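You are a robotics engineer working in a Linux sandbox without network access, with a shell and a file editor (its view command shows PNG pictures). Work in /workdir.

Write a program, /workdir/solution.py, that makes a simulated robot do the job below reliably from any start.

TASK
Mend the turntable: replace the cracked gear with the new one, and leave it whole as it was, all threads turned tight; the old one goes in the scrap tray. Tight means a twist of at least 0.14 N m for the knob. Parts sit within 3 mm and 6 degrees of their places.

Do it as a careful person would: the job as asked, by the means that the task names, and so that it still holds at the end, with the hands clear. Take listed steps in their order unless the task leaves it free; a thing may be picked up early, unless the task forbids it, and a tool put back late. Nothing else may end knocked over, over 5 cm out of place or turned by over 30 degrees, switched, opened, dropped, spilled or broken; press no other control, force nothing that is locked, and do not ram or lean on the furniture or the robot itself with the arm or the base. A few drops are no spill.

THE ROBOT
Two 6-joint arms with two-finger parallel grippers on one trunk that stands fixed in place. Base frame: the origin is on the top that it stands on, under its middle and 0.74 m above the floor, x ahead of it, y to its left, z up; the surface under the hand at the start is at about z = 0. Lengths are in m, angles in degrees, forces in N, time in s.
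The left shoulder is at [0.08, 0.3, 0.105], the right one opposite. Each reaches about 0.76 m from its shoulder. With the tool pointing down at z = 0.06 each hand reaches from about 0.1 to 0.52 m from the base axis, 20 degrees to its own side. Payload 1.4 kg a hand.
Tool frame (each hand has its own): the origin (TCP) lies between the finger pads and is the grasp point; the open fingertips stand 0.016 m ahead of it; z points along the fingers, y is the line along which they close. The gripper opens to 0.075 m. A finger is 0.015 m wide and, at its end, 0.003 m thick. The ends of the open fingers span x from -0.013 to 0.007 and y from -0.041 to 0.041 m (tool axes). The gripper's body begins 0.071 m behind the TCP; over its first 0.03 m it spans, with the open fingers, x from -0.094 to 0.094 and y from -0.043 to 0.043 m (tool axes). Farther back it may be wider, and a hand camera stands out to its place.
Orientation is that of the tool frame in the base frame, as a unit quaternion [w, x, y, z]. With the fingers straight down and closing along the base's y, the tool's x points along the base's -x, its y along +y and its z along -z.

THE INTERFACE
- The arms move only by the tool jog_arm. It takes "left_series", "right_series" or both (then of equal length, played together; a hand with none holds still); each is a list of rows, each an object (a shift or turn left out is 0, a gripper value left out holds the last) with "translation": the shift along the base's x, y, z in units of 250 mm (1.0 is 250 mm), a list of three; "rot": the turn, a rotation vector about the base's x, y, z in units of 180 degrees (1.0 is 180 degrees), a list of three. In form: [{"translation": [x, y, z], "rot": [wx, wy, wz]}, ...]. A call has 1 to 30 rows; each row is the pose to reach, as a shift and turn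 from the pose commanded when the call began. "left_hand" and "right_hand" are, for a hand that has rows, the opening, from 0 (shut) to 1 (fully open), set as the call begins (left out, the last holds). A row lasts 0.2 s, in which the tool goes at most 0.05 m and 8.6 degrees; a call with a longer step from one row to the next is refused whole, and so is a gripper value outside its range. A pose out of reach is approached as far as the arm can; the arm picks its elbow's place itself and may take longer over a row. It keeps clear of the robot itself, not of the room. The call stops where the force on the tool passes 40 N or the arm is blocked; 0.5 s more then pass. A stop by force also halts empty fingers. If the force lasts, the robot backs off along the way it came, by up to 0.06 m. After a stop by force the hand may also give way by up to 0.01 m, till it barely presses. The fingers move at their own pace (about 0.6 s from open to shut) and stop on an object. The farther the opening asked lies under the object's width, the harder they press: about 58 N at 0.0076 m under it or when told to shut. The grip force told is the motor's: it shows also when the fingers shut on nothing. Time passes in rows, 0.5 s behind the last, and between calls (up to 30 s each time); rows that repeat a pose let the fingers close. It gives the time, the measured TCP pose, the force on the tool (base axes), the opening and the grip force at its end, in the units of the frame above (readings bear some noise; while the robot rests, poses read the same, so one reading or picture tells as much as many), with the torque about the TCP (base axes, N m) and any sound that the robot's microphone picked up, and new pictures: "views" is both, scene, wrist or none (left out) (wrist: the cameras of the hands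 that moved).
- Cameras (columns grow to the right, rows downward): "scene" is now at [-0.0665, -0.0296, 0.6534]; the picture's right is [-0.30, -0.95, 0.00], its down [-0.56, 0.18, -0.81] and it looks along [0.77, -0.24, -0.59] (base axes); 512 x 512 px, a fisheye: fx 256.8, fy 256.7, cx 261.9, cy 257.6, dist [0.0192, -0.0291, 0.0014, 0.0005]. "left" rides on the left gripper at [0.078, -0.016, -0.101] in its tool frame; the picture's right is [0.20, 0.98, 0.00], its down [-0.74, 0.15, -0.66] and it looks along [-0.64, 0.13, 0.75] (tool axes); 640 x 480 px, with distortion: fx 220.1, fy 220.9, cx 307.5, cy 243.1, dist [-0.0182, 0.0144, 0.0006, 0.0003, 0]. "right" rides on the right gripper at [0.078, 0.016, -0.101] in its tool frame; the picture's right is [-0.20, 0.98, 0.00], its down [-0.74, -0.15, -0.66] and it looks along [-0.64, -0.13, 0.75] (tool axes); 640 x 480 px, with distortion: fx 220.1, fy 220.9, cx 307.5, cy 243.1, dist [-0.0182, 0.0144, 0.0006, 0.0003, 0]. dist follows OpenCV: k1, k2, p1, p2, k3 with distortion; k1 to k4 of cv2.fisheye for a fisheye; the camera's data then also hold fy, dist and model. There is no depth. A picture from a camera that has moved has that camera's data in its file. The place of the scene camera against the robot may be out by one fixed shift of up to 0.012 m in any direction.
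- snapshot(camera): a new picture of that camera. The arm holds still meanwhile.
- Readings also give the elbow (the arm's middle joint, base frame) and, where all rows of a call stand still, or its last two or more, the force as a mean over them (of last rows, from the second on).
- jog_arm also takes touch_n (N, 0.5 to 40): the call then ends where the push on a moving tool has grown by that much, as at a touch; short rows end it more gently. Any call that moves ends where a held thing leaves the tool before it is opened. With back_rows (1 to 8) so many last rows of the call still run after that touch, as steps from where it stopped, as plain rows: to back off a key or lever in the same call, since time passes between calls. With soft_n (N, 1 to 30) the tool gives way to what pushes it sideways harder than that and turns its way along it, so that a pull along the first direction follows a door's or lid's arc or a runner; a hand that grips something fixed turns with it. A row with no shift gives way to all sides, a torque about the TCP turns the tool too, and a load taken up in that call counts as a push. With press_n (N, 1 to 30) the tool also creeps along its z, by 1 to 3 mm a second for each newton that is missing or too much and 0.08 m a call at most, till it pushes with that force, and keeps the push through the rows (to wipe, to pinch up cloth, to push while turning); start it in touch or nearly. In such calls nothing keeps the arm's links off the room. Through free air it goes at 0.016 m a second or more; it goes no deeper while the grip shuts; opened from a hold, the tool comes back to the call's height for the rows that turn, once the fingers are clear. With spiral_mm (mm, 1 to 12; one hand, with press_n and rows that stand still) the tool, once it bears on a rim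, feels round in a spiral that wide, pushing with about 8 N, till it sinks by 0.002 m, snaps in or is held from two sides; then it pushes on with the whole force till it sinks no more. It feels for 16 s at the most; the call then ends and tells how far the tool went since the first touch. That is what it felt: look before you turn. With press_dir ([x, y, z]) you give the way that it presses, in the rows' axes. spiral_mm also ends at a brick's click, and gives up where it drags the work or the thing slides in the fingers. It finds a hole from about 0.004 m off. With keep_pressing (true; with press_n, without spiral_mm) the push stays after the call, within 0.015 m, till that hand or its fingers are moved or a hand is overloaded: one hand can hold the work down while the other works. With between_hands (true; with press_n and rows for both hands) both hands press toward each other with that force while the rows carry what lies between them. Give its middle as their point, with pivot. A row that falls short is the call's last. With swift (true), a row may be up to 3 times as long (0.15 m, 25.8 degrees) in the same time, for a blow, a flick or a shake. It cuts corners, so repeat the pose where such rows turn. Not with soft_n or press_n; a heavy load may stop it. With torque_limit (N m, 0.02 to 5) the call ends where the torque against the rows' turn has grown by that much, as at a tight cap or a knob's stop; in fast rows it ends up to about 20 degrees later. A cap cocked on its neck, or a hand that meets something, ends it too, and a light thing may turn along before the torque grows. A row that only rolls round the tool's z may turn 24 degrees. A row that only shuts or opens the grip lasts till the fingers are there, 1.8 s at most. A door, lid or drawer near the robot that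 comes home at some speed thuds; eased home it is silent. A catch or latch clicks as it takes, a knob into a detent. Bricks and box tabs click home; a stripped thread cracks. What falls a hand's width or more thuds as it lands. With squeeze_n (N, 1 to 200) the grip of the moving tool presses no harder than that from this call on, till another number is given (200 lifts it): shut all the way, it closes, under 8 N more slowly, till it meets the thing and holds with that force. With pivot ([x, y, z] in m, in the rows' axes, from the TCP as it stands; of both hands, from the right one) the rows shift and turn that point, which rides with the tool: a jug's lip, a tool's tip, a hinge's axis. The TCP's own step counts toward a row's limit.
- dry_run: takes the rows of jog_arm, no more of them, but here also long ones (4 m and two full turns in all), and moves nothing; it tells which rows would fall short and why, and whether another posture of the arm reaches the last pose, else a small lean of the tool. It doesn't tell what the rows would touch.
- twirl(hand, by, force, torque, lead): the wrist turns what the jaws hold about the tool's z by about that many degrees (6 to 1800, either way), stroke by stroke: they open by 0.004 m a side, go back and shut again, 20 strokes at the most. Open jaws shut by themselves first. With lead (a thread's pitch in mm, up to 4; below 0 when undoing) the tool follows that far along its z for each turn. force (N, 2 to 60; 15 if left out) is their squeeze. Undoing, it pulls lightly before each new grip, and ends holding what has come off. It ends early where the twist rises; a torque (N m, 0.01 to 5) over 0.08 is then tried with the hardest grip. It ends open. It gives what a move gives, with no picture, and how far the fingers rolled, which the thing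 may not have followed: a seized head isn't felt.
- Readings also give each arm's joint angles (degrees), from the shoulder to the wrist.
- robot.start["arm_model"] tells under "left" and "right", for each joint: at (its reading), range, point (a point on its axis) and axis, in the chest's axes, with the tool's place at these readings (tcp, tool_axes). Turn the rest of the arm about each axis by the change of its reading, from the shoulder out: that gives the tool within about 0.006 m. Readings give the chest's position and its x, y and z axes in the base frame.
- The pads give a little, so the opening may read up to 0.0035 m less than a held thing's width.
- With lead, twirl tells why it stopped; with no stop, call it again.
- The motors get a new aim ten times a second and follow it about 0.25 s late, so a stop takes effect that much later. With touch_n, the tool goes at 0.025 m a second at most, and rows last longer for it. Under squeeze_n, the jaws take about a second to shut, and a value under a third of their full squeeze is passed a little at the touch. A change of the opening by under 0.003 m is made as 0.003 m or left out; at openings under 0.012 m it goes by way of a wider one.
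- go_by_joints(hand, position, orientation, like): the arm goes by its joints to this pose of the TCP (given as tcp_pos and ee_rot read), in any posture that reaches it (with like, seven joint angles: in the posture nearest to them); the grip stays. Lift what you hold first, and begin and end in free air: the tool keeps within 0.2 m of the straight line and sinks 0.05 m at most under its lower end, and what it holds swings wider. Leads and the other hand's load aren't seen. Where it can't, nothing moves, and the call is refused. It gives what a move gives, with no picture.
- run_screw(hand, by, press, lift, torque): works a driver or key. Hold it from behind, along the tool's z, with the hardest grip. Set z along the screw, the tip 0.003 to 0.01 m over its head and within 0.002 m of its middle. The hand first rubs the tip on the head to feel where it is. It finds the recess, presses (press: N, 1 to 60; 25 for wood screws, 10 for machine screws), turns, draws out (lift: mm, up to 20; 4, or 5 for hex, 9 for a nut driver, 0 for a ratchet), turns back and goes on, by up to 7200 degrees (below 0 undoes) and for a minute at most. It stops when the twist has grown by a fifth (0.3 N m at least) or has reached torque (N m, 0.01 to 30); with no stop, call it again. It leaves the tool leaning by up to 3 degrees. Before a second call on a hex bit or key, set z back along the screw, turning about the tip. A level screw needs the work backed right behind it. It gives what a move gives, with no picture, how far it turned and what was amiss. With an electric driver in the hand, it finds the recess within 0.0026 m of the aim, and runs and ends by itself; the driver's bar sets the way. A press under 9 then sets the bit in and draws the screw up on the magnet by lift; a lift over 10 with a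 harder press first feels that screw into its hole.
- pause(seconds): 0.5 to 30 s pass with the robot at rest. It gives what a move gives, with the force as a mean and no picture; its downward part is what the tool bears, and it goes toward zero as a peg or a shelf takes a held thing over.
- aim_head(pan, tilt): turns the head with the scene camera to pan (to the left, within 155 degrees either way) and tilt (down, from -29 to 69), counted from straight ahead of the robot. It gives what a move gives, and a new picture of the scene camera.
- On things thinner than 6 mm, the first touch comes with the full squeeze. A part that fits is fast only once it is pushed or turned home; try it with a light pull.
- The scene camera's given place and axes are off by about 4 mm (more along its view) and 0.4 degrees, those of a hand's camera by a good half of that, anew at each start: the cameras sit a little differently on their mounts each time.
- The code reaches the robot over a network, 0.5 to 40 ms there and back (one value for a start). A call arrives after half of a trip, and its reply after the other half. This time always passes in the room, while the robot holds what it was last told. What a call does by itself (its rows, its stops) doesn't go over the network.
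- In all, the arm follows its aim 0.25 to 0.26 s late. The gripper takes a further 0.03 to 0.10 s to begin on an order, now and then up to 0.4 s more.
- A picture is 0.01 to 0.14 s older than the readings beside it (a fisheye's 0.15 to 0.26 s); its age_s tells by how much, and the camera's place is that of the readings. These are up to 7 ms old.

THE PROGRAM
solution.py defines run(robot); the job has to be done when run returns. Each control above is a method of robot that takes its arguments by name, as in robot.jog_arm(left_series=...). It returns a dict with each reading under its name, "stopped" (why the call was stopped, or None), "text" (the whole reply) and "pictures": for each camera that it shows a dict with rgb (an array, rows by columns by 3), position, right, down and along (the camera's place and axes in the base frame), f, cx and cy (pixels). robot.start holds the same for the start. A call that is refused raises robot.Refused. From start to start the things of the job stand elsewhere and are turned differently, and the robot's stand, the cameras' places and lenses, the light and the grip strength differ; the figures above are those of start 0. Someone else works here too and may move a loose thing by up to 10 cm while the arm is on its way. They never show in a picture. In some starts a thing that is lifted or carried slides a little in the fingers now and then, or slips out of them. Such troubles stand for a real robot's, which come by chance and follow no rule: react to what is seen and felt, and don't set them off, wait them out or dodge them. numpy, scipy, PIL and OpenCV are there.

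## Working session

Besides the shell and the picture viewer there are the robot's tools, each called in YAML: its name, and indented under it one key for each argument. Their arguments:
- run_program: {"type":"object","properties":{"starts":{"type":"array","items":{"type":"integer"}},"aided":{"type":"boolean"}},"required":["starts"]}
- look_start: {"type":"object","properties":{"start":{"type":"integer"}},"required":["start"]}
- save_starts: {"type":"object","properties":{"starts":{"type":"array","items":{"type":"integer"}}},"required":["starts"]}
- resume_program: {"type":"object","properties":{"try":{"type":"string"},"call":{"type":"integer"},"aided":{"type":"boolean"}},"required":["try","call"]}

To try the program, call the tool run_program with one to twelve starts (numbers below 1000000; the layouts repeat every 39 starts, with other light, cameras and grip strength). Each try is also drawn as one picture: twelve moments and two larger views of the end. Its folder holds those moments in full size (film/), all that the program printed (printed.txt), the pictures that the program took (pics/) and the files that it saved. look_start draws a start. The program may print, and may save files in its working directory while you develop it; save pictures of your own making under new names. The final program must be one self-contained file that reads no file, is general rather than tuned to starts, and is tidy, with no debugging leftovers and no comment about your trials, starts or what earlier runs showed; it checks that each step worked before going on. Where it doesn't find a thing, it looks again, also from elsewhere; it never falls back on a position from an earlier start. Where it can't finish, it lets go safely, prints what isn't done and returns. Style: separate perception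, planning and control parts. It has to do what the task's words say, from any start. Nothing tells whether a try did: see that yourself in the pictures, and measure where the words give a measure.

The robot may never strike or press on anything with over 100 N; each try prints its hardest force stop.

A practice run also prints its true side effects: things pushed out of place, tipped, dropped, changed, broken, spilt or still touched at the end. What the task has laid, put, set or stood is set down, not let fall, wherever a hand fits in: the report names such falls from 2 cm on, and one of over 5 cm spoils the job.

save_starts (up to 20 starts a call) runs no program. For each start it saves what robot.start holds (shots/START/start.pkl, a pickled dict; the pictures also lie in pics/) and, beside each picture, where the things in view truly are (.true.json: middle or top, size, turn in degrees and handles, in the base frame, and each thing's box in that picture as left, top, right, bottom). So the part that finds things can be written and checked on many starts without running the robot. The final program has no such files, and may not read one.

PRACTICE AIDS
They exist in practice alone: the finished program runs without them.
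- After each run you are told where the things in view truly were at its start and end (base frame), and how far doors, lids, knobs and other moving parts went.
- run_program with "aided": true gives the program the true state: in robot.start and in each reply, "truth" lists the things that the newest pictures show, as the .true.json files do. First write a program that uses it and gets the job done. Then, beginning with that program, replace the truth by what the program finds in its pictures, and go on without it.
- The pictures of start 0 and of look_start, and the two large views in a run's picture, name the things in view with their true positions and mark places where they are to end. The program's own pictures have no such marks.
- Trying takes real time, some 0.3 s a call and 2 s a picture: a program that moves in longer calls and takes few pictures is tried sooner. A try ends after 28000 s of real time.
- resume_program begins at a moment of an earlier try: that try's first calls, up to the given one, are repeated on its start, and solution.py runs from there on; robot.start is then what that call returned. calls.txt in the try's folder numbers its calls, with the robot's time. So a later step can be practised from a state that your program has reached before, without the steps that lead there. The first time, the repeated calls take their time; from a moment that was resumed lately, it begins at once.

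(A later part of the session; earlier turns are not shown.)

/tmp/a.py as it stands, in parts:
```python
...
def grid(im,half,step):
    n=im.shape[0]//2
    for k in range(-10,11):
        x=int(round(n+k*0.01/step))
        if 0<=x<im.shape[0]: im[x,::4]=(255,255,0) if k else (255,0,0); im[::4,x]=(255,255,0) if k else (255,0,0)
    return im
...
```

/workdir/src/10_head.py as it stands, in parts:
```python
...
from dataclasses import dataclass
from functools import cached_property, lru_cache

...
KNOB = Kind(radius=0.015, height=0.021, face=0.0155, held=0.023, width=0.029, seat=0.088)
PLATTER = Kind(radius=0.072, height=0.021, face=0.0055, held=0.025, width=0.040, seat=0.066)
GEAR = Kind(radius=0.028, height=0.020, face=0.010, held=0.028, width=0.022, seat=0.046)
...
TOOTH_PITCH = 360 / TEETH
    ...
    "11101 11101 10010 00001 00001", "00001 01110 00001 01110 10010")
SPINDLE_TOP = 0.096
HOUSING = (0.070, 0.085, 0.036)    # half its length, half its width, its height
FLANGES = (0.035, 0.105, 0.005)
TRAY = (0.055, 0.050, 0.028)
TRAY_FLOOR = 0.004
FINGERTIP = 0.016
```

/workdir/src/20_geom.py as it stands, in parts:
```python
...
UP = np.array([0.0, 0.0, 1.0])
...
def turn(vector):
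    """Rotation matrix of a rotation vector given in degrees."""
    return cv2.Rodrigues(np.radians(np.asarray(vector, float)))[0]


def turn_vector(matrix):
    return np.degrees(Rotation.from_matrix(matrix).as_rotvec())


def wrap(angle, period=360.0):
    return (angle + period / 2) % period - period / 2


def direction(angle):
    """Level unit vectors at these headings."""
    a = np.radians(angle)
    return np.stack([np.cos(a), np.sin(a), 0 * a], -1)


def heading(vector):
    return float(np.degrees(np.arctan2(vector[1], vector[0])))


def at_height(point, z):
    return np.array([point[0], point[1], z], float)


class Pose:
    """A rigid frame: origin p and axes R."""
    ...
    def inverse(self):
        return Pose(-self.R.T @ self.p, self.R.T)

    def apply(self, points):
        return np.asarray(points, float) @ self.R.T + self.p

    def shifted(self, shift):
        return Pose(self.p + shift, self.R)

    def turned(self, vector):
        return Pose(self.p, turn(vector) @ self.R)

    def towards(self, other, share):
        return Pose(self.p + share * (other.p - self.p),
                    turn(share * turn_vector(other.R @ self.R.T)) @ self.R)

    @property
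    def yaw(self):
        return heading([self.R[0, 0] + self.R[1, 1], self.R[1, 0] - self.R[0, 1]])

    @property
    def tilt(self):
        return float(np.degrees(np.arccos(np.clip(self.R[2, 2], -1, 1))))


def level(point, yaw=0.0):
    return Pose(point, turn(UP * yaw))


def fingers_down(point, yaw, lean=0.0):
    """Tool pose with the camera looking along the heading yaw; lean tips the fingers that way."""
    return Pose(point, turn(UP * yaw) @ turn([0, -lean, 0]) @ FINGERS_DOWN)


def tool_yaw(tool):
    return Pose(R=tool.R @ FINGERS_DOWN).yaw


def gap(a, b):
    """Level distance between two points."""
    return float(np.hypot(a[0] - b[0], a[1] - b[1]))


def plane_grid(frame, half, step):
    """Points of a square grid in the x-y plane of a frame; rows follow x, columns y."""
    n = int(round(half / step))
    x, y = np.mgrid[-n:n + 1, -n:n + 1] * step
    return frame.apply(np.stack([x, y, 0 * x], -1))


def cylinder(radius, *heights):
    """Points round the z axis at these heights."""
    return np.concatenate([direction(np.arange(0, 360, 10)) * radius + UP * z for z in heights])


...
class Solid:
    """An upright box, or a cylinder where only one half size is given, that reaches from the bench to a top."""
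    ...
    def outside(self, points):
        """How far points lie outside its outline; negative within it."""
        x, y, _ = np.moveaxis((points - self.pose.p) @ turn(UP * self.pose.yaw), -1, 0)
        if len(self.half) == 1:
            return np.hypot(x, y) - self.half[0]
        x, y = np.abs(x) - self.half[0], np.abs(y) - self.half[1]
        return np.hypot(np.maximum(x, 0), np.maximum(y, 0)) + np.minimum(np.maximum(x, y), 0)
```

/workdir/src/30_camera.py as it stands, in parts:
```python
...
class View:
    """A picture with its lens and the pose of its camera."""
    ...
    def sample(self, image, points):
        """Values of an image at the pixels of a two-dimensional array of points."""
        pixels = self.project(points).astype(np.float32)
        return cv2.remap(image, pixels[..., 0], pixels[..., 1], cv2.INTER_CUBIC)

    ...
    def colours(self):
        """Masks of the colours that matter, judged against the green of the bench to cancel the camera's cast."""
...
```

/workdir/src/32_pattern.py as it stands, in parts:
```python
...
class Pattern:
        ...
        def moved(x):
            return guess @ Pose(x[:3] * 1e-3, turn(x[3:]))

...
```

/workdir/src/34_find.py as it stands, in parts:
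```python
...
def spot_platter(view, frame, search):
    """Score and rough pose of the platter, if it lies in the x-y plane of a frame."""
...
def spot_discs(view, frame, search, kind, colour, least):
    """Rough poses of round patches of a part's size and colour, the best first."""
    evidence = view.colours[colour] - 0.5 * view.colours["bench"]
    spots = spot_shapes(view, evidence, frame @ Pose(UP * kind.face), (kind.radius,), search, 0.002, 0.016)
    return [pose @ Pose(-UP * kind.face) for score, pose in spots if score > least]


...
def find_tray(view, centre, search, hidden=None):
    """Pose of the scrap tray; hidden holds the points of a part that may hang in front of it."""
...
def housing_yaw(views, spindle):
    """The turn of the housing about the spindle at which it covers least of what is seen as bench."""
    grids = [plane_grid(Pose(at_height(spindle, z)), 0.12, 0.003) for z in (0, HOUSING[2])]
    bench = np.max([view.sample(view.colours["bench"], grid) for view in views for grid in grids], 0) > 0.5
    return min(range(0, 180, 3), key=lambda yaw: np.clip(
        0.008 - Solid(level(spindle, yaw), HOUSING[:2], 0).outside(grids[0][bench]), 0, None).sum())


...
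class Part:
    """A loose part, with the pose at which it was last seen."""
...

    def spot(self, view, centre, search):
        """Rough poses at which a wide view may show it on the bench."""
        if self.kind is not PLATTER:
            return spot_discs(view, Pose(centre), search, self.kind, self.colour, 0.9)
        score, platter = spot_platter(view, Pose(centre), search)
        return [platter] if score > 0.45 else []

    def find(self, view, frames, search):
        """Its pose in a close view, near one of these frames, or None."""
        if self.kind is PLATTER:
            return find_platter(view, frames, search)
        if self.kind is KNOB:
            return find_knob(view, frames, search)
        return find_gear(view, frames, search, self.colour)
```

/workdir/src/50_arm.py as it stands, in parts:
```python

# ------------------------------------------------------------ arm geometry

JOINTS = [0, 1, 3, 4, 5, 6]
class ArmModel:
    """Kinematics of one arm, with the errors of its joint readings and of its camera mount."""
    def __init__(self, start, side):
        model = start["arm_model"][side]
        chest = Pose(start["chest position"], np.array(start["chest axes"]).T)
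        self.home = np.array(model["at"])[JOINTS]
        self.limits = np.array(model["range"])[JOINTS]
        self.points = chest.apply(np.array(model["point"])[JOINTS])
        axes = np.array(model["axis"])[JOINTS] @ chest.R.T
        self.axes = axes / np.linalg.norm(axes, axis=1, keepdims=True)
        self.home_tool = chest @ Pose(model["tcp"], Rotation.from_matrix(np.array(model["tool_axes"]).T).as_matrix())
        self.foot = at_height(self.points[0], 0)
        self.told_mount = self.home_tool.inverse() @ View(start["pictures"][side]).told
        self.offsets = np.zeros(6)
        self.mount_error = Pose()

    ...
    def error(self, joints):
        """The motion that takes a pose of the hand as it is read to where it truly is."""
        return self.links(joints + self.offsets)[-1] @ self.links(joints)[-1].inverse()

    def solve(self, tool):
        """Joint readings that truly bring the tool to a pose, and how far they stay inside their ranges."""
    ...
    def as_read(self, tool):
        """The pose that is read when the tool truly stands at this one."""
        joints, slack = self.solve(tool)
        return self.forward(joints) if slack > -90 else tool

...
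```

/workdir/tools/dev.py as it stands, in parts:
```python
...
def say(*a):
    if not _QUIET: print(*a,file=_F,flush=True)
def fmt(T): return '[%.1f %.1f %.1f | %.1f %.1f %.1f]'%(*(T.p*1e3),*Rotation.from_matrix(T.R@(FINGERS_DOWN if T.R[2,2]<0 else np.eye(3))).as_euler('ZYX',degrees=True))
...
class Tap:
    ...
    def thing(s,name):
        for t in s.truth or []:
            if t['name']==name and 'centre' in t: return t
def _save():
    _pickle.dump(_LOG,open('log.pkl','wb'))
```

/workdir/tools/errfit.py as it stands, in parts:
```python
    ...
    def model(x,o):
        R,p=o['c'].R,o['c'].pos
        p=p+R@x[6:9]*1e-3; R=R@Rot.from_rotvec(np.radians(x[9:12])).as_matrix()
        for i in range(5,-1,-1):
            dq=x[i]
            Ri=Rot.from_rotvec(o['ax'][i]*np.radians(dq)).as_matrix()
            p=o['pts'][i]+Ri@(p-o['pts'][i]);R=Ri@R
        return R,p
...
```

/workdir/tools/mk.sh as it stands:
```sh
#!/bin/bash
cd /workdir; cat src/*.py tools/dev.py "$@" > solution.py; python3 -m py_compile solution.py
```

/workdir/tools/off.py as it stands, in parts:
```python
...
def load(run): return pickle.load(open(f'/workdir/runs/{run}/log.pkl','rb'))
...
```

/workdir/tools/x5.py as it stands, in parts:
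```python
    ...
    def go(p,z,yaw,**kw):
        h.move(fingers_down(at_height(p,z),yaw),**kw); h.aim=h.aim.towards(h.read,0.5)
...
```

```bash
cd /workdir; cat > src/40_work.py <<'E'


class Workplace:
    """What is known of the bench within one arm's reach: where it is bare, and what stands on it."""
    STEP, HALF = 0.004, 0.68

    def __init__(self, foot):
        self.foot = foot
        self.cells = plane_grid(Pose(foot), self.HALF, self.STEP)
        self.explained = np.zeros(self.cells.shape[:2], bool)
        self.housing = self.tray = None
        self.knob, self.platter = Part("knob", KNOB, "red"), Part("platter", PLATTER, "white")
        self.old_gear, self.new_gear = Part("cracked gear", GEAR, "orange"), Part("new gear", GEAR, "white")

    def learn(self, view):
        bare = (view.sample(view.colours["bench"], self.cells) > 0.7).astype(np.uint8)
        _, patches, sizes, _ = cv2.connectedComponentsWithStats(cv2.morphologyEx(bare, cv2.MORPH_OPEN, np.ones((3, 3))))
        self.explained |= (patches > 0) & (sizes[patches, cv2.CC_STAT_AREA] > 150)

    def solids(self, without=None):
        """The known things, apart from one part."""
        found = [Solid(Pose(), (0.06,), 0.6)]    # the column that carries the head
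        if self.housing:
            found += [Solid(self.housing, FLANGES[:2], FLANGES[2]), Solid(self.housing, HOUSING[:2], HOUSING[2]),
                      Solid(self.housing, (0.07,), GEAR_TRAIN_TOP), Solid(self.housing, (0.005,), SPINDLE_TOP)]
        if self.tray:
            found.append(Solid(self.tray, TRAY[:2], TRAY[2]))
        for part in (self.knob, self.platter, self.old_gear, self.new_gear):
            if part.pose and part is not without:
                found += part.solids()
        return found

    def heights(self, without=None, reserved=()):
        """A height for each cell. What was never seen bare and is no known thing is taken to rise steeply."""
        for solid in self.solids():
            self.explained |= solid.outside(self.cells) < 0.01
        depth = ndimage.distance_transform_edt(ndimage.binary_opening(~self.explained)) * self.STEP
        heights = np.where(depth > 0, np.minimum(0.02 + 3 * depth, 0.3), 0)
        for solid in self.solids(without) + list(reserved):
            heights = np.maximum(heights, solid.top * (solid.outside(self.cells) < 0))
        return heights

    def lookup(self, grid, points):
        index = np.round((points[:, :2] - self.foot[:2] + self.HALF) / self.STEP).astype(int)
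        return grid[tuple(np.clip(index, 0, len(grid) - 1).T)]

    def resting_frames(self, part):
        """Frames near a part's last pose on each of the surfaces that it may have come to lie on."""
        levels = [0.0, HOUSING[2], PLATTER.seat + PLATTER.face] if gap(part.pose.p, self.housing.p) < 0.2 else [0.0]
        return [part.pose] + [level(at_height(part.pose.p, z), part.pose.yaw) for z in levels
                              if abs(z - part.pose.p[2]) > 0.008 or part.pose.tilt > 3]
E
python3 - <<'E'
s=open('/workdir/src/34_find.py').read()
s=s.replace('''    def spot(self, view, centre, search):''','''    def solids(self):
        lift = self.pose.p[2] + self.kind.radius * np.sin(np.radians(min(self.pose.tilt, 90)))
        return [Solid(self.pose, (self.kind.radius,), lift + self.kind.face),
                Solid(self.pose, (self.kind.width / 2,), self.pose.p[2] + self.kind.height)]

    def spot(self, view, centre, search):''')
open('/workdir/src/34_find.py','w').write(s)
s=open('/workdir/src/10_head.py').read()
s=s.replace("SPINDLE_TOP = 0.096","SPINDLE_TOP, GEAR_TRAIN_TOP = 0.096, 0.056\nTHREAD_PITCH = 0.001")
open('/workdir/src/10_head.py','w').write(s)
s=open('/workdir/src/50_arm.py').read()
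s=s.replace("# ------------------------------------------------------------ arm geometry","# ---------------------------------------------------------------- planning")
open('/workdir/src/50_arm.py','w').write(s)
E
cat > src/55_plan.py <<'E'


def hand_outline(opening):
    """Points on the underside of the fingers, the gripper's body and its camera, in the tool's frame."""
    rise = np.arange(0, 0.085, 0.006)
    fingers = [np.c_[x, side * (opening / 2 + outer * (0.003 + 0.2 * rise)), FINGERTIP - rise]
               for x in (np.maximum(-0.013 - 1.2 * rise, -0.094), 0.007 + 0.28 * rise)
               for side in (-1, 1) for outer in (0, 1)]
    body = np.mgrid[-0.094:0.03:7j, -0.06:0.06:7j, -0.065:-0.065:1j].reshape(3, -1).T
    camera = np.mgrid[0.03:0.11:5j, -0.05:0.05:5j, -0.08:-0.08:1j].reshape(3, -1).T
    return np.concatenate(fingers + [body, camera])


def part_outline(kind):
    return np.concatenate([cylinder(radius, 0) for radius in np.arange(kind.radius, 0, -0.012)])


def grip_pose(kind, lean=0.0):
    """The tool's pose in the frame of a part that it grips, leaning about the fingertips."""
    tips = kind.held - FINGERTIP + 0.01 * abs(np.sin(np.radians(lean)))
    return fingers_down(UP * tips, 0, lean) @ Pose(-UP * FINGERTIP)


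class Planner:
    """Chooses postures, routes and parking places that keep the hand and its load clear."""
    CRUISE, MARGIN = 0.045, 0.012
    POSTURES = [(roll, 0) for roll in range(-105, 106, 15)] + [(0, -15), (0, 15), (0, 30)]

    def __init__(self, model, work):
        self.model, self.work = model, work

    def azimuth(self, point):
        return heading(point - self.model.foot)

    def chart(self, without, spread):
        return ndimage.maximum_filter(self.work.heights(without), 2 * int(round(spread / self.work.STEP)) + 1)

    def depths(self, chart, tool, outline):
        """How deep each point of an outline lies in what the chart shows."""
        points = tool.apply(outline)
        return self.work.lookup(chart, points) - points[:, 2]

    def floor(self, load):
        """The chart for travel: everything with a margin, and over any loose thing that may have been moved."""
        return np.maximum(self.chart(load, 0.008) + self.MARGIN, self.CRUISE)

    def rank(self, stances, outline, part):
        """The stances (cost, tool pose) that the arm can reach from above, the one with most room first."""
        near, wide = self.chart(part, 0.004), self.chart(part, 0.02)
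        ranked = []
        for cost, tool in stances:
            if min(self.model.solve(tool.shifted(UP * rise))[1] for rise in (0, self.CRUISE)) > 2:
                cost += np.clip(self.depths(near, tool, outline), 0, None).sum() / 0.003
                cost += np.clip(self.depths(wide, tool, outline), 0, None).sum() / 0.1
                ranked.append((cost, tool))
        return [tool for _, tool in sorted(ranked, key=lambda entry: entry[0])]

    def grasps(self, part, outline, roll_cost):
        stances = []
        for roll, lean in self.POSTURES:
            yaw = self.azimuth(part.pose.p) + roll
            frame = part.pose @ level((0, 0, 0), yaw - part.pose.yaw)
            if part.pose.tilt < 3:
                frame = level(part.pose.p, yaw)
            stances.append((roll_cost(yaw, roll) + abs(lean) / 5, frame @ grip_pose(part.kind, lean)))
        return self.rank(stances, outline, part)

    def set_downs(self, part, grip, outline, point, may_lean):
        """Tool poses that stand a held part on a point; where it may lean, on the edge of its underside."""
        rest = grip.inverse()
        rest = level((0, 0, 0), -tool_yaw(rest)) @ rest
        stances = []
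        for roll, lean in self.POSTURES:
            if may_lean or not lean:
                edge = part.kind.radius * abs(np.sin(np.radians(lean)))
                frame = level(point + UP * edge, self.azimuth(point) + roll) @ Pose(R=turn([0, -lean, 0]))
                stances.append((abs(roll) / 45 + abs(lean) / 5, frame @ rest))
        return self.rank(stances, outline, part)

    def parking(self, part, reserved=()):
        """Bare places for a part at an easy reach, the roomiest and nearest to the turntable first."""
        cells = self.work.cells
        room = ndimage.distance_transform_edt(self.work.heights(part, reserved) <= 0) * self.work.STEP
        room -= part.kind.radius
        reach, way = (np.linalg.norm((cells - point)[..., :2], axis=-1) for point in (self.model.foot, self.work.housing.p))
        merit = 4 * np.minimum(room, 0.035) + np.minimum(room, 0.07) - 0.3 * way
        merit -= 3 * np.maximum(np.abs(reach - 0.28) - 0.09, 0)
        usable = (room > 0.008) & (reach > 0.13) & (reach < 0.45) & (cells[..., 0] > self.model.foot[0])
        places = []
        for point in cells[usable][np.argsort(-merit[usable])]:
            if all(gap(point, other) > 0.04 for other in places):
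                places.append(point)
            if len(places) == 6:
                break
        return places

    def over(self, tool, outline, load, least):
        """The pose straight above this one from which the hand can travel."""
        return tool.shifted(UP * max(least, self.depths(self.floor(load), tool, outline).max()))

    def route(self, start, goal, outline, load):
        """Poses that sweep round the arm's foot to the goal, as low as the things on the way allow."""
        ends = []
        for pose in (start, goal):
            azimuth, yaw = self.azimuth(pose.p), tool_yaw(pose)
            ends.append((np.array([gap(pose.p, self.model.foot), azimuth, wrap(yaw - azimuth)]),
                         Pose(R=turn(-UP * yaw) @ pose.R)))
        (first, first_lean), (last, last_lean) = ends
        count = int(max(gap(start.p, goal.p) / 0.006, abs(last[2] - first[2]) / 3)) + 2
        poses = []
        for share in np.linspace(0, 1, count):
            reach, azimuth, roll = first + share * (last - first)
            poses.append(level(self.model.foot + direction(azimuth) * reach, azimuth + roll)
                         @ first_lean.towards(last_lean, share))
        floor = self.floor(load)
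        heights = np.array([max(self.depths(floor, pose, outline).max(), min(start.p[2], goal.p[2])) for pose in poses])
        heights[0], heights[-1] = max(heights[0], start.p[2]), max(heights[-1], goal.p[2])
        heights = (heights - 0.006 * np.abs(np.arange(count) - np.arange(count)[:, None])).max(1)
        poses = [pose.shifted(UP * z) for pose, z in zip(poses, heights)]
        return poses[:-1:2] + [poses[-1], goal]
E
cat > src/60_control.py <<'E'


# ----------------------------------------------------------------- control

class Setback(Exception):
    """A step went wrong and is worth another try."""


class Hand:
    """Moves one hand by true poses and takes its pictures."""
    FULL_OPENING = 0.075

    def __init__(self, robot, side):
        self.robot, self.side = robot, side
        self.model = ArmModel(robot.start, side)
        self.reply = robot.start
        self.aim = self.read
        self.opening = self.width

    @property
    def joints(self):
        return np.array(self.reply[self.side + "_joint angles"])[JOINTS]

    @property
    def read(self):
        w, x, y, z = self.reply[self.side + "_ee_rot"]
        return Pose(self.reply[self.side + "_tcp_pos"], Rotation.from_quat([x, y, z, w]).as_matrix())

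    @property
    def tool(self):
        return self.model.error(self.joints) @ self.read

    @property
    def width(self):
        return self.reply[self.side + "_width"]

    @property
    def twist(self):
        """The torque on the tool about the vertical."""
        return self.reply[self.side + "_moment"][2]

    def look(self):
        view = View(self.robot.snapshot(camera=self.side)["pictures"][self.side])
        view.pose = self.model.error(self.joints) @ view.told @ self.model.mount_error
        return view

    def series(self, poses):
        return {self.side + "_series": [{"translation": ((pose.p - self.aim.p) / 0.25).tolist(),
                                         "rot": (turn_vector(pose.R @ self.aim.R.T) / 180).tolist()} for pose in poses]}

    def jog(self, poses, opening=None, **options):
        """Play rows through these poses, given as the arm reads them. Tells whether they ran to their end."""
        if opening is not None:
            self.opening = opening
            options[self.side + "_hand"] = opening / self.FULL_OPENING
        self.reply = self.robot.jog_arm(**self.series(poses), **options)
        done = not self.reply["stopped"] and not any("out of reach" in key for key in self.reply)
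        self.aim = poses[-1] if done else self.read
        return done

    def can_follow(self, path):
        """Whether the arm can take these poses without meeting its limits or the robot itself."""
        poses = [self.model.as_read(pose) for pose in path[::-(len(path) // 12 + 1)][::-1]]
        return not any("fall short" in key for key in self.robot.dry_run(**self.series(poses)))

    def follow(self, path, pace=0.025, turning=7.5, **options):
        """Go through true poses at so many metres and degrees a row, and come to rest."""
        poses = [self.aim] + [self.model.as_read(pose) for pose in path]
        rows = np.r_[0, np.cumsum([max(np.linalg.norm(b.p - a.p) / pace, a.angle(b) / turning, 1e-6)
                                   for a, b in zip(poses, poses[1:])])]
        marks = np.interp(np.linspace(0, rows[-1], int(rows[-1]) + 2)[1:], rows, np.arange(len(poses)))
        poses += poses[-1:]
        poses = [poses[int(mark)].towards(poses[int(mark) + 1], mark % 1) for mark in marks] + poses[-1:]
        return all(self.jog(poses[i:i + 30], **options) for i in range(0, len(poses), 30))

    def glide(self, path, **options):
        """Follow a path through free air, and learn by how much the arm trails its aim."""
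        if not self.follow(path, **options):
            raise Setback("the arm was stopped on its way")
        self.aim = self.aim.towards(self.read, 0.3)

    def nudge(self, shift, rotation=(0, 0, 0), pace=0.004, **options):
        """Go on from the present aim, whatever the arm trails it by."""
        goal = self.aim.shifted(shift).turned(rotation)
        count = int(max(np.linalg.norm(shift) / pace, np.linalg.norm(rotation) / 3)) + 1
        return self.jog([self.aim.towards(goal, (i + 1) / count) for i in range(count)] + [goal], **options)

    def correct(self, goal, **options):
        """Take up what the tool's reading still lacks of a true pose."""
        return self.nudge(goal.p - self.tool.p, turn_vector(goal.R @ self.tool.R.T), **options)

    def creep(self, goal, tolerance):
        """Come down on a pose in short steps, so that the joints' friction stays on one side."""
        for rise in (0.008, 0.004, 0.0015, 0.0, 0.0, 0.0, 0.0):
            if rise == 0 and gap(self.tool.p, goal.p) < tolerance and abs(self.tool.p[2] - goal.p[2]) < 0.001:
                break
            if rise == 0 or self.tool.p[2] > goal.p[2] + rise + 0.002:
                if not self.correct(goal.shifted(UP * rise), pace=0.008):
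                    raise Setback("the hand was stopped as it came down")
        self.aim = self.read

    def lower(self, z, force=9):
        """Go straight down to a height or a touch; tells whether it was a touch."""
        return not self.nudge(UP * (z - self.tool.p[2]), touch_n=force)

    def set_fingers(self, opening, **options):
        self.jog([self.aim], opening, **options)
E
python3 - <<'E'
s=open('/workdir/src/20_geom.py').read()
s=s.replace('''    @property
    def yaw(self):''','''    def angle(self, other):
        return float(np.linalg.norm(turn_vector(other.R @ self.R.T)))

    @property
    def yaw(self):''')
open('/workdir/src/20_geom.py','w').write(s)
E
cat > src/70_handler.py <<'E'


class Handler:
    """Finds, grips, carries and sets down the parts with one hand."""
    PLAY = 0.016    # how much wider than a part the fingers open

    def __init__(self, robot, side):
        self.robot = robot
        self.hand = Hand(robot, side)
        self.work = Workplace(self.hand.model.foot)
        self.planner = Planner(self.hand.model, self.work)
        self.scene_shift = np.zeros(3)
        self.load = self.grip = None

    def look(self):
        view = self.hand.look()
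        self.work.learn(view)
        return view

    def overlook(self):
        view = View(self.robot.snapshot(camera="scene")["pictures"]["scene"])
        view.pose = view.told.shifted(self.scene_shift)
        self.work.learn(view)
        return view

    def outline(self):
        if self.load:
            return np.r_[hand_outline(self.hand.width), self.grip.apply(part_outline(self.load.kind))]
        return hand_outline(self.hand.opening)

    def route(self, goal):
        return self.planner.route(self.hand.tool, goal, np.r_[self.outline(), hand_outline(0)], self.load)

    def travel(self, goal):
        self.hand.glide(self.route(goal), pace=0.02 if self.load else 0.03)
        self.check_load()

    def go_over(self, stances, least):
        """Travel to above the first stance that the arm can take, and return that stance."""
        for stance in stances[:12]:
            above = self.planner.over(stance, np.r_[self.outline(), hand_outline(0)], self.load, least)
            if self.hand.can_follow(self.route(above) + [stance]):
                self.travel(above)
                return stance
        return None

    def rise(self, least=0.03):
        """Go straight up till hand and load are clear of everything."""
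        tool = self.hand.tool
        above = self.planner.over(tool, np.r_[self.outline(), hand_outline(0)], self.load, least)
        self.hand.glide([tool.towards(above, share) for share in (0.25, 0.5, 0.75, 1)], pace=0.008 if self.load else 0.02)
        self.check_load()

    def lookouts(self):
        """Bring the hand to one place after another, from which the cameras see different parts of the bench."""
        for azimuth in (0, -35, 35, 70, -70):
            post = fingers_down(at_height(self.work.foot + direction(azimuth) * 0.24, 0.14), azimuth)
            if self.hand.can_follow(self.route(post)):
                self.travel(post)
                yield

    def guesses(self, part):
        """Places where a part that isn't where it was last seen may be, one after another."""
        last, tried = part.pose.p if part.pose else self.work.foot, []
        for _ in chain([None], self.lookouts()):
            spots = part.spot(self.overlook(), self.work.foot, 0.55) + part.spot(self.look(), self.hand.tool.p * [1, 1, 0], 0.25)
            spots = [spot for spot in spots if gap(spot.p, last) < 0.25 or not part.pose]
            for spot in spots[:3]:
                if all(gap(spot.p, other) > 0.02 for other in tried):
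                    tried.append(spot.p)
                    yield spot

    def measure(self, part, search):
        pose = part.find(self.look(), self.work.resting_frames(part), search)
        part.pose = pose or part.pose
        return pose is not None

    def reach_for(self, part, roll_cost):
        """Bring the open fingers round a part, following it if it has been moved."""
        self.hand.set_fingers(part.kind.width + self.PLAY)
        guesses = self.guesses(part)
        for _ in range(14):
            expected = part.pose
            stance = self.go_over(self.planner.grasps(part, self.outline(), roll_cost), 0.04)
            if not (stance and self.measure(part, 0.12)):
                part.pose = next(guesses, None) or expected
                if part.pose is expected:
                    break
                continue
            if np.linalg.norm(part.pose.p - expected.p) > 0.01 or abs(part.pose.tilt - expected.tilt) > 3:
                continue
            stance, expected = stance.shifted(part.pose.p - expected.p), part.pose
            self.hand.glide([stance.shifted(UP * 0.015)], pace=0.015)
            if self.measure(part, 0.015) and np.linalg.norm(part.pose.p - expected.p) < 0.004:
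                return self.hand.creep(stance.shifted(part.pose.p - expected.p), 0.001)
            self.rise()
        raise Setback(f"the {part.name} was not found at rest within reach")

    def holds(self, part):
        return -0.005 < self.hand.width - part.kind.width < 0.003

    def grasp(self, part, roll_cost=lambda yaw, roll: abs(roll) / 45):
        self.reach_for(part, roll_cost)
        self.hand.set_fingers(0)
        if not self.holds(part):
            self.hand.set_fingers(part.kind.width + self.PLAY)
            self.rise()
            raise Setback(f"the fingers missed the {part.name}")
        self.take(part)

    def take(self, part):
        """Count a part that the fingers have shut on as the load; they have drawn it into their middle."""
        self.load, self.grip = part, self.hand.tool.inverse() @ part.pose
        self.grip.p[1] = 0

    def check_load(self):
        if self.load:
            part = self.load
            part.pose = self.hand.tool @ self.grip
            if not self.holds(part):
                self.load = None
                raise Setback(f"the {part.name} slipped out of the fingers")

    def measure_grip(self):
        """See how the load sits in the fingers; returns the view, or None if the load can't be made out."""
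        view, tool = self.look(), self.hand.tool
        pivot = tool @ Pose(UP * 0.01)
        frames = [pivot @ Pose(R=turn([0, pitch, 0])) @ pivot.inverse() @ tool @ self.grip for pitch in (0, -9, 9)]
        pose = self.load.find(view, frames[:1] if self.load.kind is KNOB else frames, 0.015)
        if pose:
            self.load.pose, self.grip = pose, tool.inverse() @ pose
        return view if pose else None

    def release(self):
        part = self.load
        part.pose, self.load = self.hand.tool @ self.grip, None
        self.hand.set_fingers(part.kind.width + self.PLAY)
        self.rise(0.04)

    def set_down(self, stance):
        """Lower the load till it is felt to stand, and let it go."""
        self.hand.glide([stance.shifted(UP * 0.022)], pace=0.012)
        self.check_load()
        self.hand.correct(stance.shifted(UP * 0.018))
        touched = any(self.hand.lower(stance.p[2] - 0.008) and self.hand.tool.p[2] < stance.p[2] + 0.008
                      for _ in range(2))
        self.check_load()
        if not touched:
            self.rise()
            raise Setback(f"the {self.load.name} didn't come to stand where it should")
        self.release()
E
cat > src/80_task.py <<'E'


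# -------------------------------------------------------------------- task

def find_turntable(robot):
    """Rough pose of the platter on the turntable, looking round for it if need be."""
    for pan in (None, 0, -45, 45, -90, 90):
        reply = robot.start if pan is None else robot.aim_head(pan=pan, tilt=55)
        view = View(reply["pictures"]["scene"])
        score, platter = spot_platter(view, Pose([0.3, 0, PLATTER.seat]), 0.6)
        if score > 0.45 and spot_discs(view, Pose(at_height(platter.p, KNOB.seat)), 0.02, KNOB, "red", 0.4):
            return platter
    return None


class Repair(Handler):
    """The steps of the job. Each can be begun again from whatever state a setback has left."""
    STROKE = 90    # the hand rolls this far to either side as it works the knob

    def __init__(self, robot, platter):
        super().__init__(robot, "left" if platter.p[1] > 0 else "right")
        self.work.platter.pose = platter
        self.seats = {}
        self.strokes = 0

    @property
    def spindle(self):
        return self.work.housing.p

    @property
    def facing(self):
        return self.planner.azimuth(self.work.platter.pose.p if self.work.housing is None else self.spindle)

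    def seated(self, part, play=0.003):
        seat = self.seats[part.kind]
        return np.linalg.norm(part.pose.p - seat.p) < play and part.pose.tilt < 4

    def calibrate(self):
        """Learn the errors of the arm's readings from views of the platter's markers."""
        hand, platter, facing = self.hand, self.work.platter, self.facing
        reach = min(0.28, gap(platter.pose.p, self.work.foot))
        azimuth = self.planner.azimuth(hand.tool.p)
        hand.glide([fingers_down(at_height(self.work.foot + direction(azimuth) * reach, 0.155), azimuth)])
        sightings, views = [], []
        for out, z, roll, lean in ((0, 0.15, 0, 0), (0, 0.15, 70, 0), (0.02, 0.2, 0, 15), (0, 0.15, -70, 0),
                                   (0, 0.138, 0, 0)):
            point = at_height(platter.pose.p + direction(facing) * out, z)
            hand.follow([fingers_down(point, facing + roll, lean)])
            hand.nudge(np.zeros(3))
            view = hand.look()
            seen = platter.find(view, [platter.pose], 0.06)
            if seen:
                sightings.append((hand.joints, view.told, view.pose.inverse() @ seen))
                platter.pose = hand.model.calibrate(sightings, level(at_height(seen.p, PLATTER.seat), seen.yaw))
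                views.append((hand.joints, view))
        if len(sightings) < 4:
            raise Setback("the platter's markers could not be made out")
        for joints, view in views:
            view.pose = hand.model.error(joints) @ view.told @ hand.model.mount_error
            self.work.learn(view)
        return [view for _, view in views]

    def survey(self):
        work = self.work
        aim = (work.platter.pose.p + work.foot + [0.2, 0, 0]) / 2
        first = View(self.robot.aim_head(pan=heading(aim), tilt=60)["pictures"]["scene"])
        score, rough = spot_platter(first, work.platter.pose, 0.04)
        views = self.calibrate()
        platter = work.platter.pose
        self.scene_shift = platter.p - rough.p if score > 0.4 else np.zeros(3)
        first.pose = first.told.shifted(self.scene_shift)
        work.learn(first)
        work.housing = level(at_height(platter.p, 0), housing_yaw(views, platter.p))
        work.knob.pose = level(at_height(platter.p, KNOB.seat))
        self.seats = {PLATTER: platter, KNOB: work.knob.pose, GEAR: level(at_height(platter.p, GEAR.seat))}
        for _ in chain([None], self.lookouts()):
            for view in (self.overlook(), first):
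                work.tray = work.tray or find_tray(view, work.foot, 0.55)
                work.new_gear.pose = work.new_gear.pose or next(iter(work.new_gear.spot(view, work.foot, 0.5)), None)
            if work.tray and work.new_gear.pose:
                return
        raise Setback("the scrap tray or the new gear is nowhere to be seen")

    def roll_to(self, roll, z, rest=None, turning=20, **options):
        """Roll the hand about the spindle, with the underside of the knob that it grips at height z."""
        start = wrap(tool_yaw(self.hand.tool) - self.facing)
        path = [level(at_height(self.spindle, z), self.facing + angle) @ (rest or grip_pose(KNOB))
                for angle in np.linspace(start, roll, int(abs(roll - start) / 15) + 2)[1:]]
        return self.hand.follow(path, turning=turning, swift=turning > 8, **options)

    def swing_back(self, roll, z):
        self.hand.set_fingers(KNOB.width + self.PLAY)
        if not self.roll_to(roll, z):
            raise Setback("the hand was stopped as it swung back")
        self.hand.aim = self.hand.aim.towards(self.hand.read, 0.3)

    def close_on_knob(self, **options):
        self.hand.set_fingers(0, **options)
        if not self.holds(self.work.knob):
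            raise Setback("the fingers missed the knob")

    def comes_up(self):
        """Pull lightly on what the fingers hold, and go back down if it is fast."""
        z = self.hand.tool.p[2]
        self.hand.nudge(UP * 0.005, pace=0.006)
        if self.hand.tool.p[2] - z > 0.0025:
            return True
        self.hand.nudge(-UP * 0.005, pace=0.006)
        return False

    def unscrew(self):
        knob = self.work.knob
        self.reach_for(knob, lambda yaw, roll: abs(roll + self.STROKE) / 5)
        for _ in range(30):
            z = KNOB.seat + self.strokes * THREAD_PITCH / 2
            self.close_on_knob()
            self.roll_to(self.STROKE, z + THREAD_PITCH / 2)
            self.strokes += 1
            if self.comes_up():
                knob.pose = self.hand.tool @ grip_pose(KNOB).inverse()
                return self.take(knob)
            self.swing_back(-self.STROKE, z + THREAD_PITCH / 2)
        raise Setback("the knob doesn't come off")

    def on_spindle(self, part):
        return gap(part.pose.p, self.spindle) < 0.006 and part.pose.p[2] < SPINDLE_TOP

    def park(self, part, reserved=()):
        self.measure_grip()
        self.overlook()
        for point in self.planner.parking(part, reserved):
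            stance = self.go_over(self.planner.set_downs(part, self.grip, self.outline(), point, False), 0.03)
            if stance:
                before = self.grip
                self.measure_grip()
                self.set_down(stance @ before @ self.grip.inverse() if self.grip.angle(before) > 7 else stance)
                self.measure(part, 0.03)
                return
        raise Setback(f"there is no room to set the {part.name} down")

    def remove_knob(self):
        knob = self.work.knob
        if not self.load:
            self.unscrew()
        self.rise()
        reserved = [Solid(Pose(point), (PLATTER.radius,), PLATTER.height)
                    for point in self.planner.parking(self.work.platter)[:1]]
        self.park(knob, reserved)

    def remove_platter(self):
        if not self.load:
            self.grasp(self.work.platter)
        self.rise()
        self.park(self.work.platter)

    def scrap_gear(self):
        work, gear = self.work, self.work.old_gear
        if not self.load:
            first = gear.pose is None
            gear.pose = gear.pose or self.seats[GEAR]
            self.grasp(gear)
            if first:
                seen = gear.pose
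                self.measure_grip()
                self.seats[GEAR] = level(seen.p, gear.pose.yaw)
        self.rise()
        self.measure_grip()
        work.tray = find_tray(self.overlook(), work.tray.p, 0.15) or work.tray
        for _ in range(6):
            tray = work.tray
            stance = self.go_over(self.planner.set_downs(gear, self.grip, self.outline(), tray.p + UP * TRAY_FLOOR, True), 0.03)
            hidden = (self.hand.tool @ self.grip).apply(cylinder(GEAR.radius + 0.002, 0, GEAR.height))
            work.tray = find_tray(self.look(), tray.p, 0.12, hidden) or tray
            if gap(work.tray.p, tray.p) < 0.008:
                break
        self.set_down(stance)
        self.measure(gear, 0.03)

    def hover(self, part, period, offset=np.zeros(3)):
        """Hold the load just over the spindle, level and turned as its seat wants it; returns the tool's final pose."""
        seat = self.seats[part.kind]
        for rise in (0.016, None):
            rest = self.grip.inverse()
            roll = wrap(seat.yaw + tool_yaw(rest) - self.facing, period) if period else self.STROKE
            tool = level(seat.p + offset, self.facing + np.clip(roll, -105, 105) - tool_yaw(rest)) @ rest
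            above = tool.shifted(UP * (SPINDLE_TOP + 0.003 - seat.p[2]))
            if rise:
                self.travel(above.shifted(UP * rise))
                self.measure_grip()
        self.hand.creep(above, 0.0005)
        return tool

    def slide_on(self, part, period):
        tool = self.hover(part, period)
        self.hand.lower(tool.p[2] - 0.004, 12)
        self.check_load()
        if self.hand.tool.p[2] - tool.p[2] > 0.003:
            raise Setback(f"the {part.name} didn't go down the spindle")
        self.release()
        if not (self.measure(part, 0.01) and self.seated(part)):
            raise Setback(f"the {part.name} doesn't sit in its place")

    def fit_gear(self):
        if not self.load:
            self.grasp(self.work.new_gear)
        self.rise()
        self.slide_on(self.work.new_gear, TOOTH_PITCH)

    def fit_platter(self):
        platter = self.work.platter
        if not self.load:
            turned = self.seats[PLATTER].yaw - self.facing
            self.grasp(platter, lambda yaw, roll: abs(wrap(yaw - platter.pose.yaw + turned)) / 30)
        self.rise()
        self.slide_on(platter, 360)

    def fit_knob(self):
        pass

    def steps(self):
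        return [("survey the bench", self.survey), ("take the knob off", self.remove_knob),
                ("take the platter off", self.remove_platter), ("put the cracked gear in the scrap tray", self.scrap_gear),
                ("fit the new gear", self.fit_gear), ("fit the platter", self.fit_platter),
                ("screw the knob on tight", self.fit_knob)]
E
sed -i 's/^from functools import cached_property, lru_cache/from functools import cached_property, lru_cache\nfrom itertools import chain/' src/10_head.py
cat > tools/x6.py <<'E'
def main(robot):
    job=Repair(robot,find_turntable(robot)); h=job.hand; w=job.work
    def tr(n,tag=''):
        h.look(); k=robot.thing(n); say('>',tag,n,k and (k['centre'],k['yaw'],k['tilt']),fmt(h.tool)); return k
    for name,step in job.steps():
        say('>> STEP',name,robot.n)
        for i in range(3):
            try: step(); break
            except Setback as e: say('>> SETBACK',e)
        else: return
        say('>',*[(p.name,p.pose and fmt(p.pose)) for p in (w.knob,w.platter,w.old_gear,w.new_gear)],w.tray and fmt(w.tray))
        H=w.heights(); cv2.imwrite('map_%d.png'%robot.n,np.clip(np.sqrt(H/0.3)*255,0,255)[::-1,::-1])
    job.grasp(w.knob); job.rise(); tr('knob'); tool=job.hover(w.knob,None); tr('knob','hover'); say('>> CALL',robot.n)
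    h.lower(tool.p[2],8); tr('knob','lowered'); z=(h.tool@job.grip).p[2]-0.001
    rest=job.grip.inverse(); rest=level((0,0,0),-tool_yaw(rest))@rest
    job.roll_to(-90,z,rest,torque_limit=0.25); tr('knob','turned')
    if job.comes_up(): say('> came up'); return
    job.load=None
    for i in range(1,job.strokes-3):
        job.swing_back(90,z-0.0005*i); job.close_on_knob(); job.roll_to(-90,z-0.0005*(i+1),torque_limit=0.25)
    tr('knob','fast'); say('>> CALL',robot.n)
def run(robot):
    try: main(Tap(robot))
    finally: _save()
E
tools/mk.sh tools/x6.py
```

```text
(no output)
```

run_program:
  starts: [0]
  aided: true

```text
start 0: the program ran to its end; ended at 247 s after 216 calls; force stops 0; side effects: none; picture: runs/012_start0/film.png
truly, at the start (base frame, m): new gear middle [0.26, -0.348, 0.01], turned -39.0 degrees; marker platter middle [0.277, -0.1, 0.077], turned -90.0 degrees; knob middle [0.277, -0.1, 0.098], turned -90.0 degrees; scrap tray top [0.406, -0.295, 0.004], turned -112.0 degrees; scrap tray middle [0.406, -0.295, 0.014], turned -112.0 degrees; rubber pad middle [0.367, -0.535, 0.012], turned -75.0 degrees; leaflet middle [0.517, 0.008, 0.133], turned -95.0 degrees; toothed rack middle [0.282, -0.576, 0.017], turned -85.0 degrees; pinion middle [0.217, -0.54, 0.009], turned 0.0 degrees; gripper finger middle [0.377, -0.615, 0.043], turned -100.0 degrees; servo middle [0.215, -0.62, 0.025], turned -78.0 degrees
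truly, at the end (base frame, m): idler wheel middle [0.277, -0.136, 0.047], turned -90.0 degrees; new gear middle [0.26, -0.348, 0.01], turned -39.0 degrees; marker platter middle [0.111, -0.111, 0.011], turned -74.0 degrees; knob middle [0.155, 0.048, 0.011], turned -9.0 degrees; cracked gear middle [0.277, -0.1, 0.056], turned -90.0 degrees; scrap tray top [0.406, -0.295, 0.004], turned -112.0 degrees; pinion middle [0.217, -0.54, 0.009], turned 0.0 degrees; servo middle [0.215, -0.62, 0.025], turned -78.0 degrees; toothed rack middle [0.282, -0.576, 0.017], turned -85.0 degrees; rubber pad middle [0.367, -0.535, 0.012], turned -75.0 degrees; gripper finger middle [0.377, -0.615, 0.043], turned -100.0 degrees; leaflet middle [0.517, 0.008, 0.133], turned -95.0 degrees; scrap tray middle [0.406, -0.295, 0.014], turned -112.0 degrees; slotted cover middle [0.392, -0.78, 0.004], turned -88.0 degrees
[ WARN:0@26.853] global loadsave.cpp:1063 imwrite_ Unsupported depth image for selected encoder is fallbacked to CV_8U.
```

```bash
cd /workdir; grep -v "^  #" runs/012_start0/dev.txt | cut -c1-250; awk '/STEP take the platter/{f=1} f' runs/012_start0/dev.txt | cut -c1-170 | head -70; ls runs/012_start0
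```

```text
>> STEP survey the bench 0
> ('knob', '[282.0 -100.6 88.0 | 0.0 0.0 0.0]') ('platter', '[282.0 -100.6 66.0 | -1.2 0.0 0.0]') ('cracked gear', None) ('new gear', '[265.9 -348.0 0.0 | 0.0 0.0 0.0]') [425.9 -303.0 0.0 | 70.0 0.0 0.0]
>> STEP take the knob off 18
> ('knob', '[160.2 49.2 3.7 | 73.5 0.2 0.3]') ('platter', '[282.0 -100.6 66.0 | -1.2 0.0 0.0]') ('cracked gear', None) ('new gear', '[265.9 -348.0 0.0 | 0.0 0.0 0.0]') [425.9 -303.0 0.0 | 70.0 0.0 0.0]
>> STEP take the platter off 115
> ('knob', '[160.2 49.2 3.7 | 73.5 0.2 0.3]') ('platter', '[113.9 -108.4 1.8 | 15.4 0.2 0.3]') ('cracked gear', None) ('new gear', '[265.9 -348.0 0.0 | 0.0 0.0 0.0]') [425.9 -303.0 0.0 | 70.0 0.0 0.0]
>> STEP put the cracked gear in the scrap tray 138
>> SETBACK the cracked gear was not found at rest within reach
>> SETBACK the cracked gear was not found at rest within reach
>> SETBACK the cracked gear was not found at rest within reach
>> STEP take the platter off 115
  #116 jog_arm t=160.0 series=1 hand=0.747 [157.1 49.8 64.8 | 78.7 0.3 2.6] F [0.1, -2.8, -2.5] Mz -0.04 w 56.1 0.0
  #117 dry_run every row is in reach
  #118 jog_arm t=162.8 series=9 [279.6 -97.1 131.0 | 46.9 -0.0 2.1] F [5.1, 5.1, 2.7] Mz -0.07 w 56.1 0.0
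  #120 jog_arm t=164.1 series=3 [276.2 -102.0 107.2 | 46.9 0.9 2.3] F [3.2, 2.7, 1.3] Mz -0.05 w 56.1 0.0
  #122 jog_arm t=165.3 series=3 [278.6 -99.3 101.1 | 47.0 0.5 2.3] F [-1.2, -0.8, 0.1] Mz -0.03 w 56.1 0.0
  #123 jog_arm t=166.3 series=2 [279.7 -98.9 95.6 | 46.9 0.2 2.2] F [0.8, 0.1, 2.5] Mz 0.03 w 56.1 0.1
  #124 jog_arm t=167.2 series=2 [279.3 -100.2 92.9 | 47.0 0.3 2.2] F [-1.2, 0.4, 2.8] Mz -0.07 w 56.1 0.1
  #125 jog_arm t=168.2 series=2 [278.8 -100.2 91.6 | 47.0 0.4 2.3] F [0.3, 1.0, 1.9] Mz -0.04 w 56.1 0.0
  #126 jog_arm t=169.6 series=1 hand=0.0 [278.8 -100.2 91.5 | 47.0 0.5 2.3] F [-5.2, -3.4, -0.1] Mz -0.02 w 38.6 57.6
  #127 jog_arm t=171.7 series=7 [281.6 -98.1 130.1 | 47.0 0.0 2.5] F [-3.4, -2.5, -4.1] Mz -0.01 w 38.6 58.1
  #130 dry_run every row is in reach
  #131 jog_arm t=175.2 series=12 [113.0 -109.8 69.7 | 64.4 1.3 2.6] F [2.9, 4.2, -0.9] Mz 0.08 w 38.6 58.0
  #133 jog_arm t=176.5 series=3 [111.9 -110.2 48.3 | 64.3 0.9 2.6] F [0.4, 2.2, 0.7] Mz 0.06 w 38.6 57.8
  #134 jog_arm t=177.7 series=3 [112.1 -109.4 44.1 | 63.7 1.1 2.1] F [1.7, 2.6, 0.2] Mz 0.05 w 38.6 58.2
  #135 jog_arm t=179.6 series=8 touch_n=9 [111.3 -109.9 27.6 | 63.7 1.2 2.1] F [-1.2, -5.6, -2.1] Mz 0.0 w 38.9 58.1 stopped in row 7: TOUCH; aim on line
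  #136 jog_arm t=180.8 series=1 hand=0.747 [111.4 -109.7 28.0 | 63.6 1.1 1.9] F [1.1, 2.0, -0.9] Mz 0.07 w 55.9 0.0
  #137 jog_arm t=182.2 series=4 [111.4 -107.2 66.3 | 63.5 0.7 1.9] F [0.4, 0.2, -2.1] Mz 0.02 w 55.9 0.0
> ('knob', '[160.2 49.2 3.7 | 73.5 0.2 0.3]') ('platter', '[113.9 -108.4 1.8 | 15.4 0.2 0.3]') ('cracked gear', None) ('new gear', '[265.9 -348.0 0.0 | 0.0 0.0 0.0]') [42
>> STEP put the cracked gear in the scrap tray 138
  #139 jog_arm t=183.8 series=1 hand=0.507 [111.0 -108.0 67.4 | 63.6 0.5 1.8] F [0.7, -0.8, -1.7] Mz 0.08 w 37.8 0.0
  #140 dry_run every row is in reach
  #141 jog_arm t=186.4 series=8 [281.7 -98.3 125.8 | 61.2 -0.7 1.4] F [-4.3, -3.5, -2.1] Mz -0.06 w 37.8 0.1
  #145 dry_run every row is in reach
  #146 jog_arm t=189.6 series=9 [301.0 -298.2 137.6 | 5.4 0.0 1.8] F [1.3, -0.1, -1.1] Mz 0.03 w 37.8 0.0
  #149 dry_run every row is in reach
  #150 jog_arm t=191.7 series=6 [256.9 -435.5 139.8 | -30.3 0.1 1.7] F [-3.7, 2.6, -3.0] Mz -0.03 w 37.8 0.1
  #153 dry_run every row is in reach
  #154 jog_arm t=195.0 series=11 [255.0 -159.3 141.3 | 40.2 -0.0 2.7] F [-0.7, -0.1, 0.4] Mz 0.07 w 37.8 0.0
  #157 dry_run every row is in reach
  #158 jog_arm t=197.2 series=6 [140.2 -74.5 142.1 | 75.4 0.0 2.8] F [0.8, 0.5, 1.2] Mz 0.01 w 37.8 0.2
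  #161 dry_run every row is in reach
  #162 jog_arm t=202.4 series=21 [143.2 -525.0 140.3 | -65.3 0.7 1.9] F [-1.4, 4.8, -3.5] Mz -0.03 w 37.8 0.1
>> SETBACK the cracked gear was not found at rest within reach
  #165 jog_arm t=203.3 series=1 hand=0.507 [143.2 -525.0 140.3 | -65.3 0.7 1.9] F [-1.3, 4.7, -2.7] Mz -0.02 w 37.8 0.1
  #166 dry_run every row is in reach
  #167 jog_arm t=208.5 series=20 [279.3 -97.7 125.1 | 61.3 -0.5 2.5] F [-1.2, -1.7, -0.2] Mz -0.03 w 37.8 0.0
  #171 dry_run every row is in reach
  #172 jog_arm t=211.6 series=9 [299.8 -297.2 138.8 | 5.6 0.8 2.1] F [-0.2, 0.2, -2.5] Mz 0.02 w 37.8 0.1
  #175 dry_run every row is in reach
  #176 jog_arm t=213.8 series=6 [257.9 -434.2 140.1 | -29.7 0.4 1.8] F [-2.4, 1.0, -1.5] Mz 0.02 w 37.8 0.2
  #179 dry_run every row is in reach
  #180 jog_arm t=217.1 series=11 [254.4 -162.0 140.0 | 40.1 0.5 2.9] F [-4.2, -2.3, -1.6] Mz 0.02 w 37.8 0.1
  #183 dry_run every row is in reach
  #184 jog_arm t=219.2 series=6 [137.5 -74.7 141.1 | 75.0 0.3 3.0] F [-0.8, -2.9, -0.7] Mz 0.01 w 37.8 0.2
  #187 dry_run every row is in reach
  #188 jog_arm t=224.5 series=21 [142.5 -524.1 141.3 | -65.2 0.3 2.0] F [0.3, 1.1, 0.4] Mz -0.01 w 37.8 0.0
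>> SETBACK the cracked gear was not found at rest within reach
  #191 jog_arm t=225.4 series=1 hand=0.507 [142.5 -524.0 141.3 | -65.2 0.3 2.0] F [0.7, 0.6, 0.5] Mz -0.04 w 37.8 0.1
  #192 dry_run every row is in reach
  #193 jog_arm t=230.5 series=20 [277.0 -97.0 123.2 | 61.3 -0.4 2.5] F [-5.1, -3.1, -1.8] Mz -0.03 w 37.8 0.1
  #197 dry_run every row is in reach
  #198 jog_arm t=233.7 series=9 [300.9 -298.3 138.6 | 5.9 0.7 2.0] F [0.8, 0.1, -2.7] Mz 0.03 w 37.8 0.1
  #201 dry_run every row is in reach
  #202 jog_arm t=235.9 series=6 [256.6 -435.6 140.7 | -29.8 0.5 1.9] F [3.5, -1.6, 0.0] Mz -0.02 w 37.8 0.1
  #205 dry_run every row is in reach
  #206 jog_arm t=239.1 series=11 [253.9 -159.7 140.2 | 40.1 0.5 2.9] F [1.0, 1.0, 1.1] Mz 0.04 w 37.8 0.0
  #209 dry_run every row is in reach
  #210 jog_arm t=241.5 series=6 [139.6 -73.4 141.8 | 75.4 0.4 2.9] F [-1.1, -3.3, -3.6] Mz 0.05 w 37.8 0.1
  #213 dry_run every row is in reach
  #214 jog_arm t=246.7 series=21 [143.5 -526.3 140.1 | -65.4 0.8 1.9] F [-1.5, 4.2, -2.8] Mz -0.02 w 37.8 0.0
>> SETBACK the cracked gear was not found at rest within reach
calls.txt
dev.txt
film
film.png
log.pkl
map_115.png
map_138.png
map_18.png
pics
printed.txt
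solution.py
```

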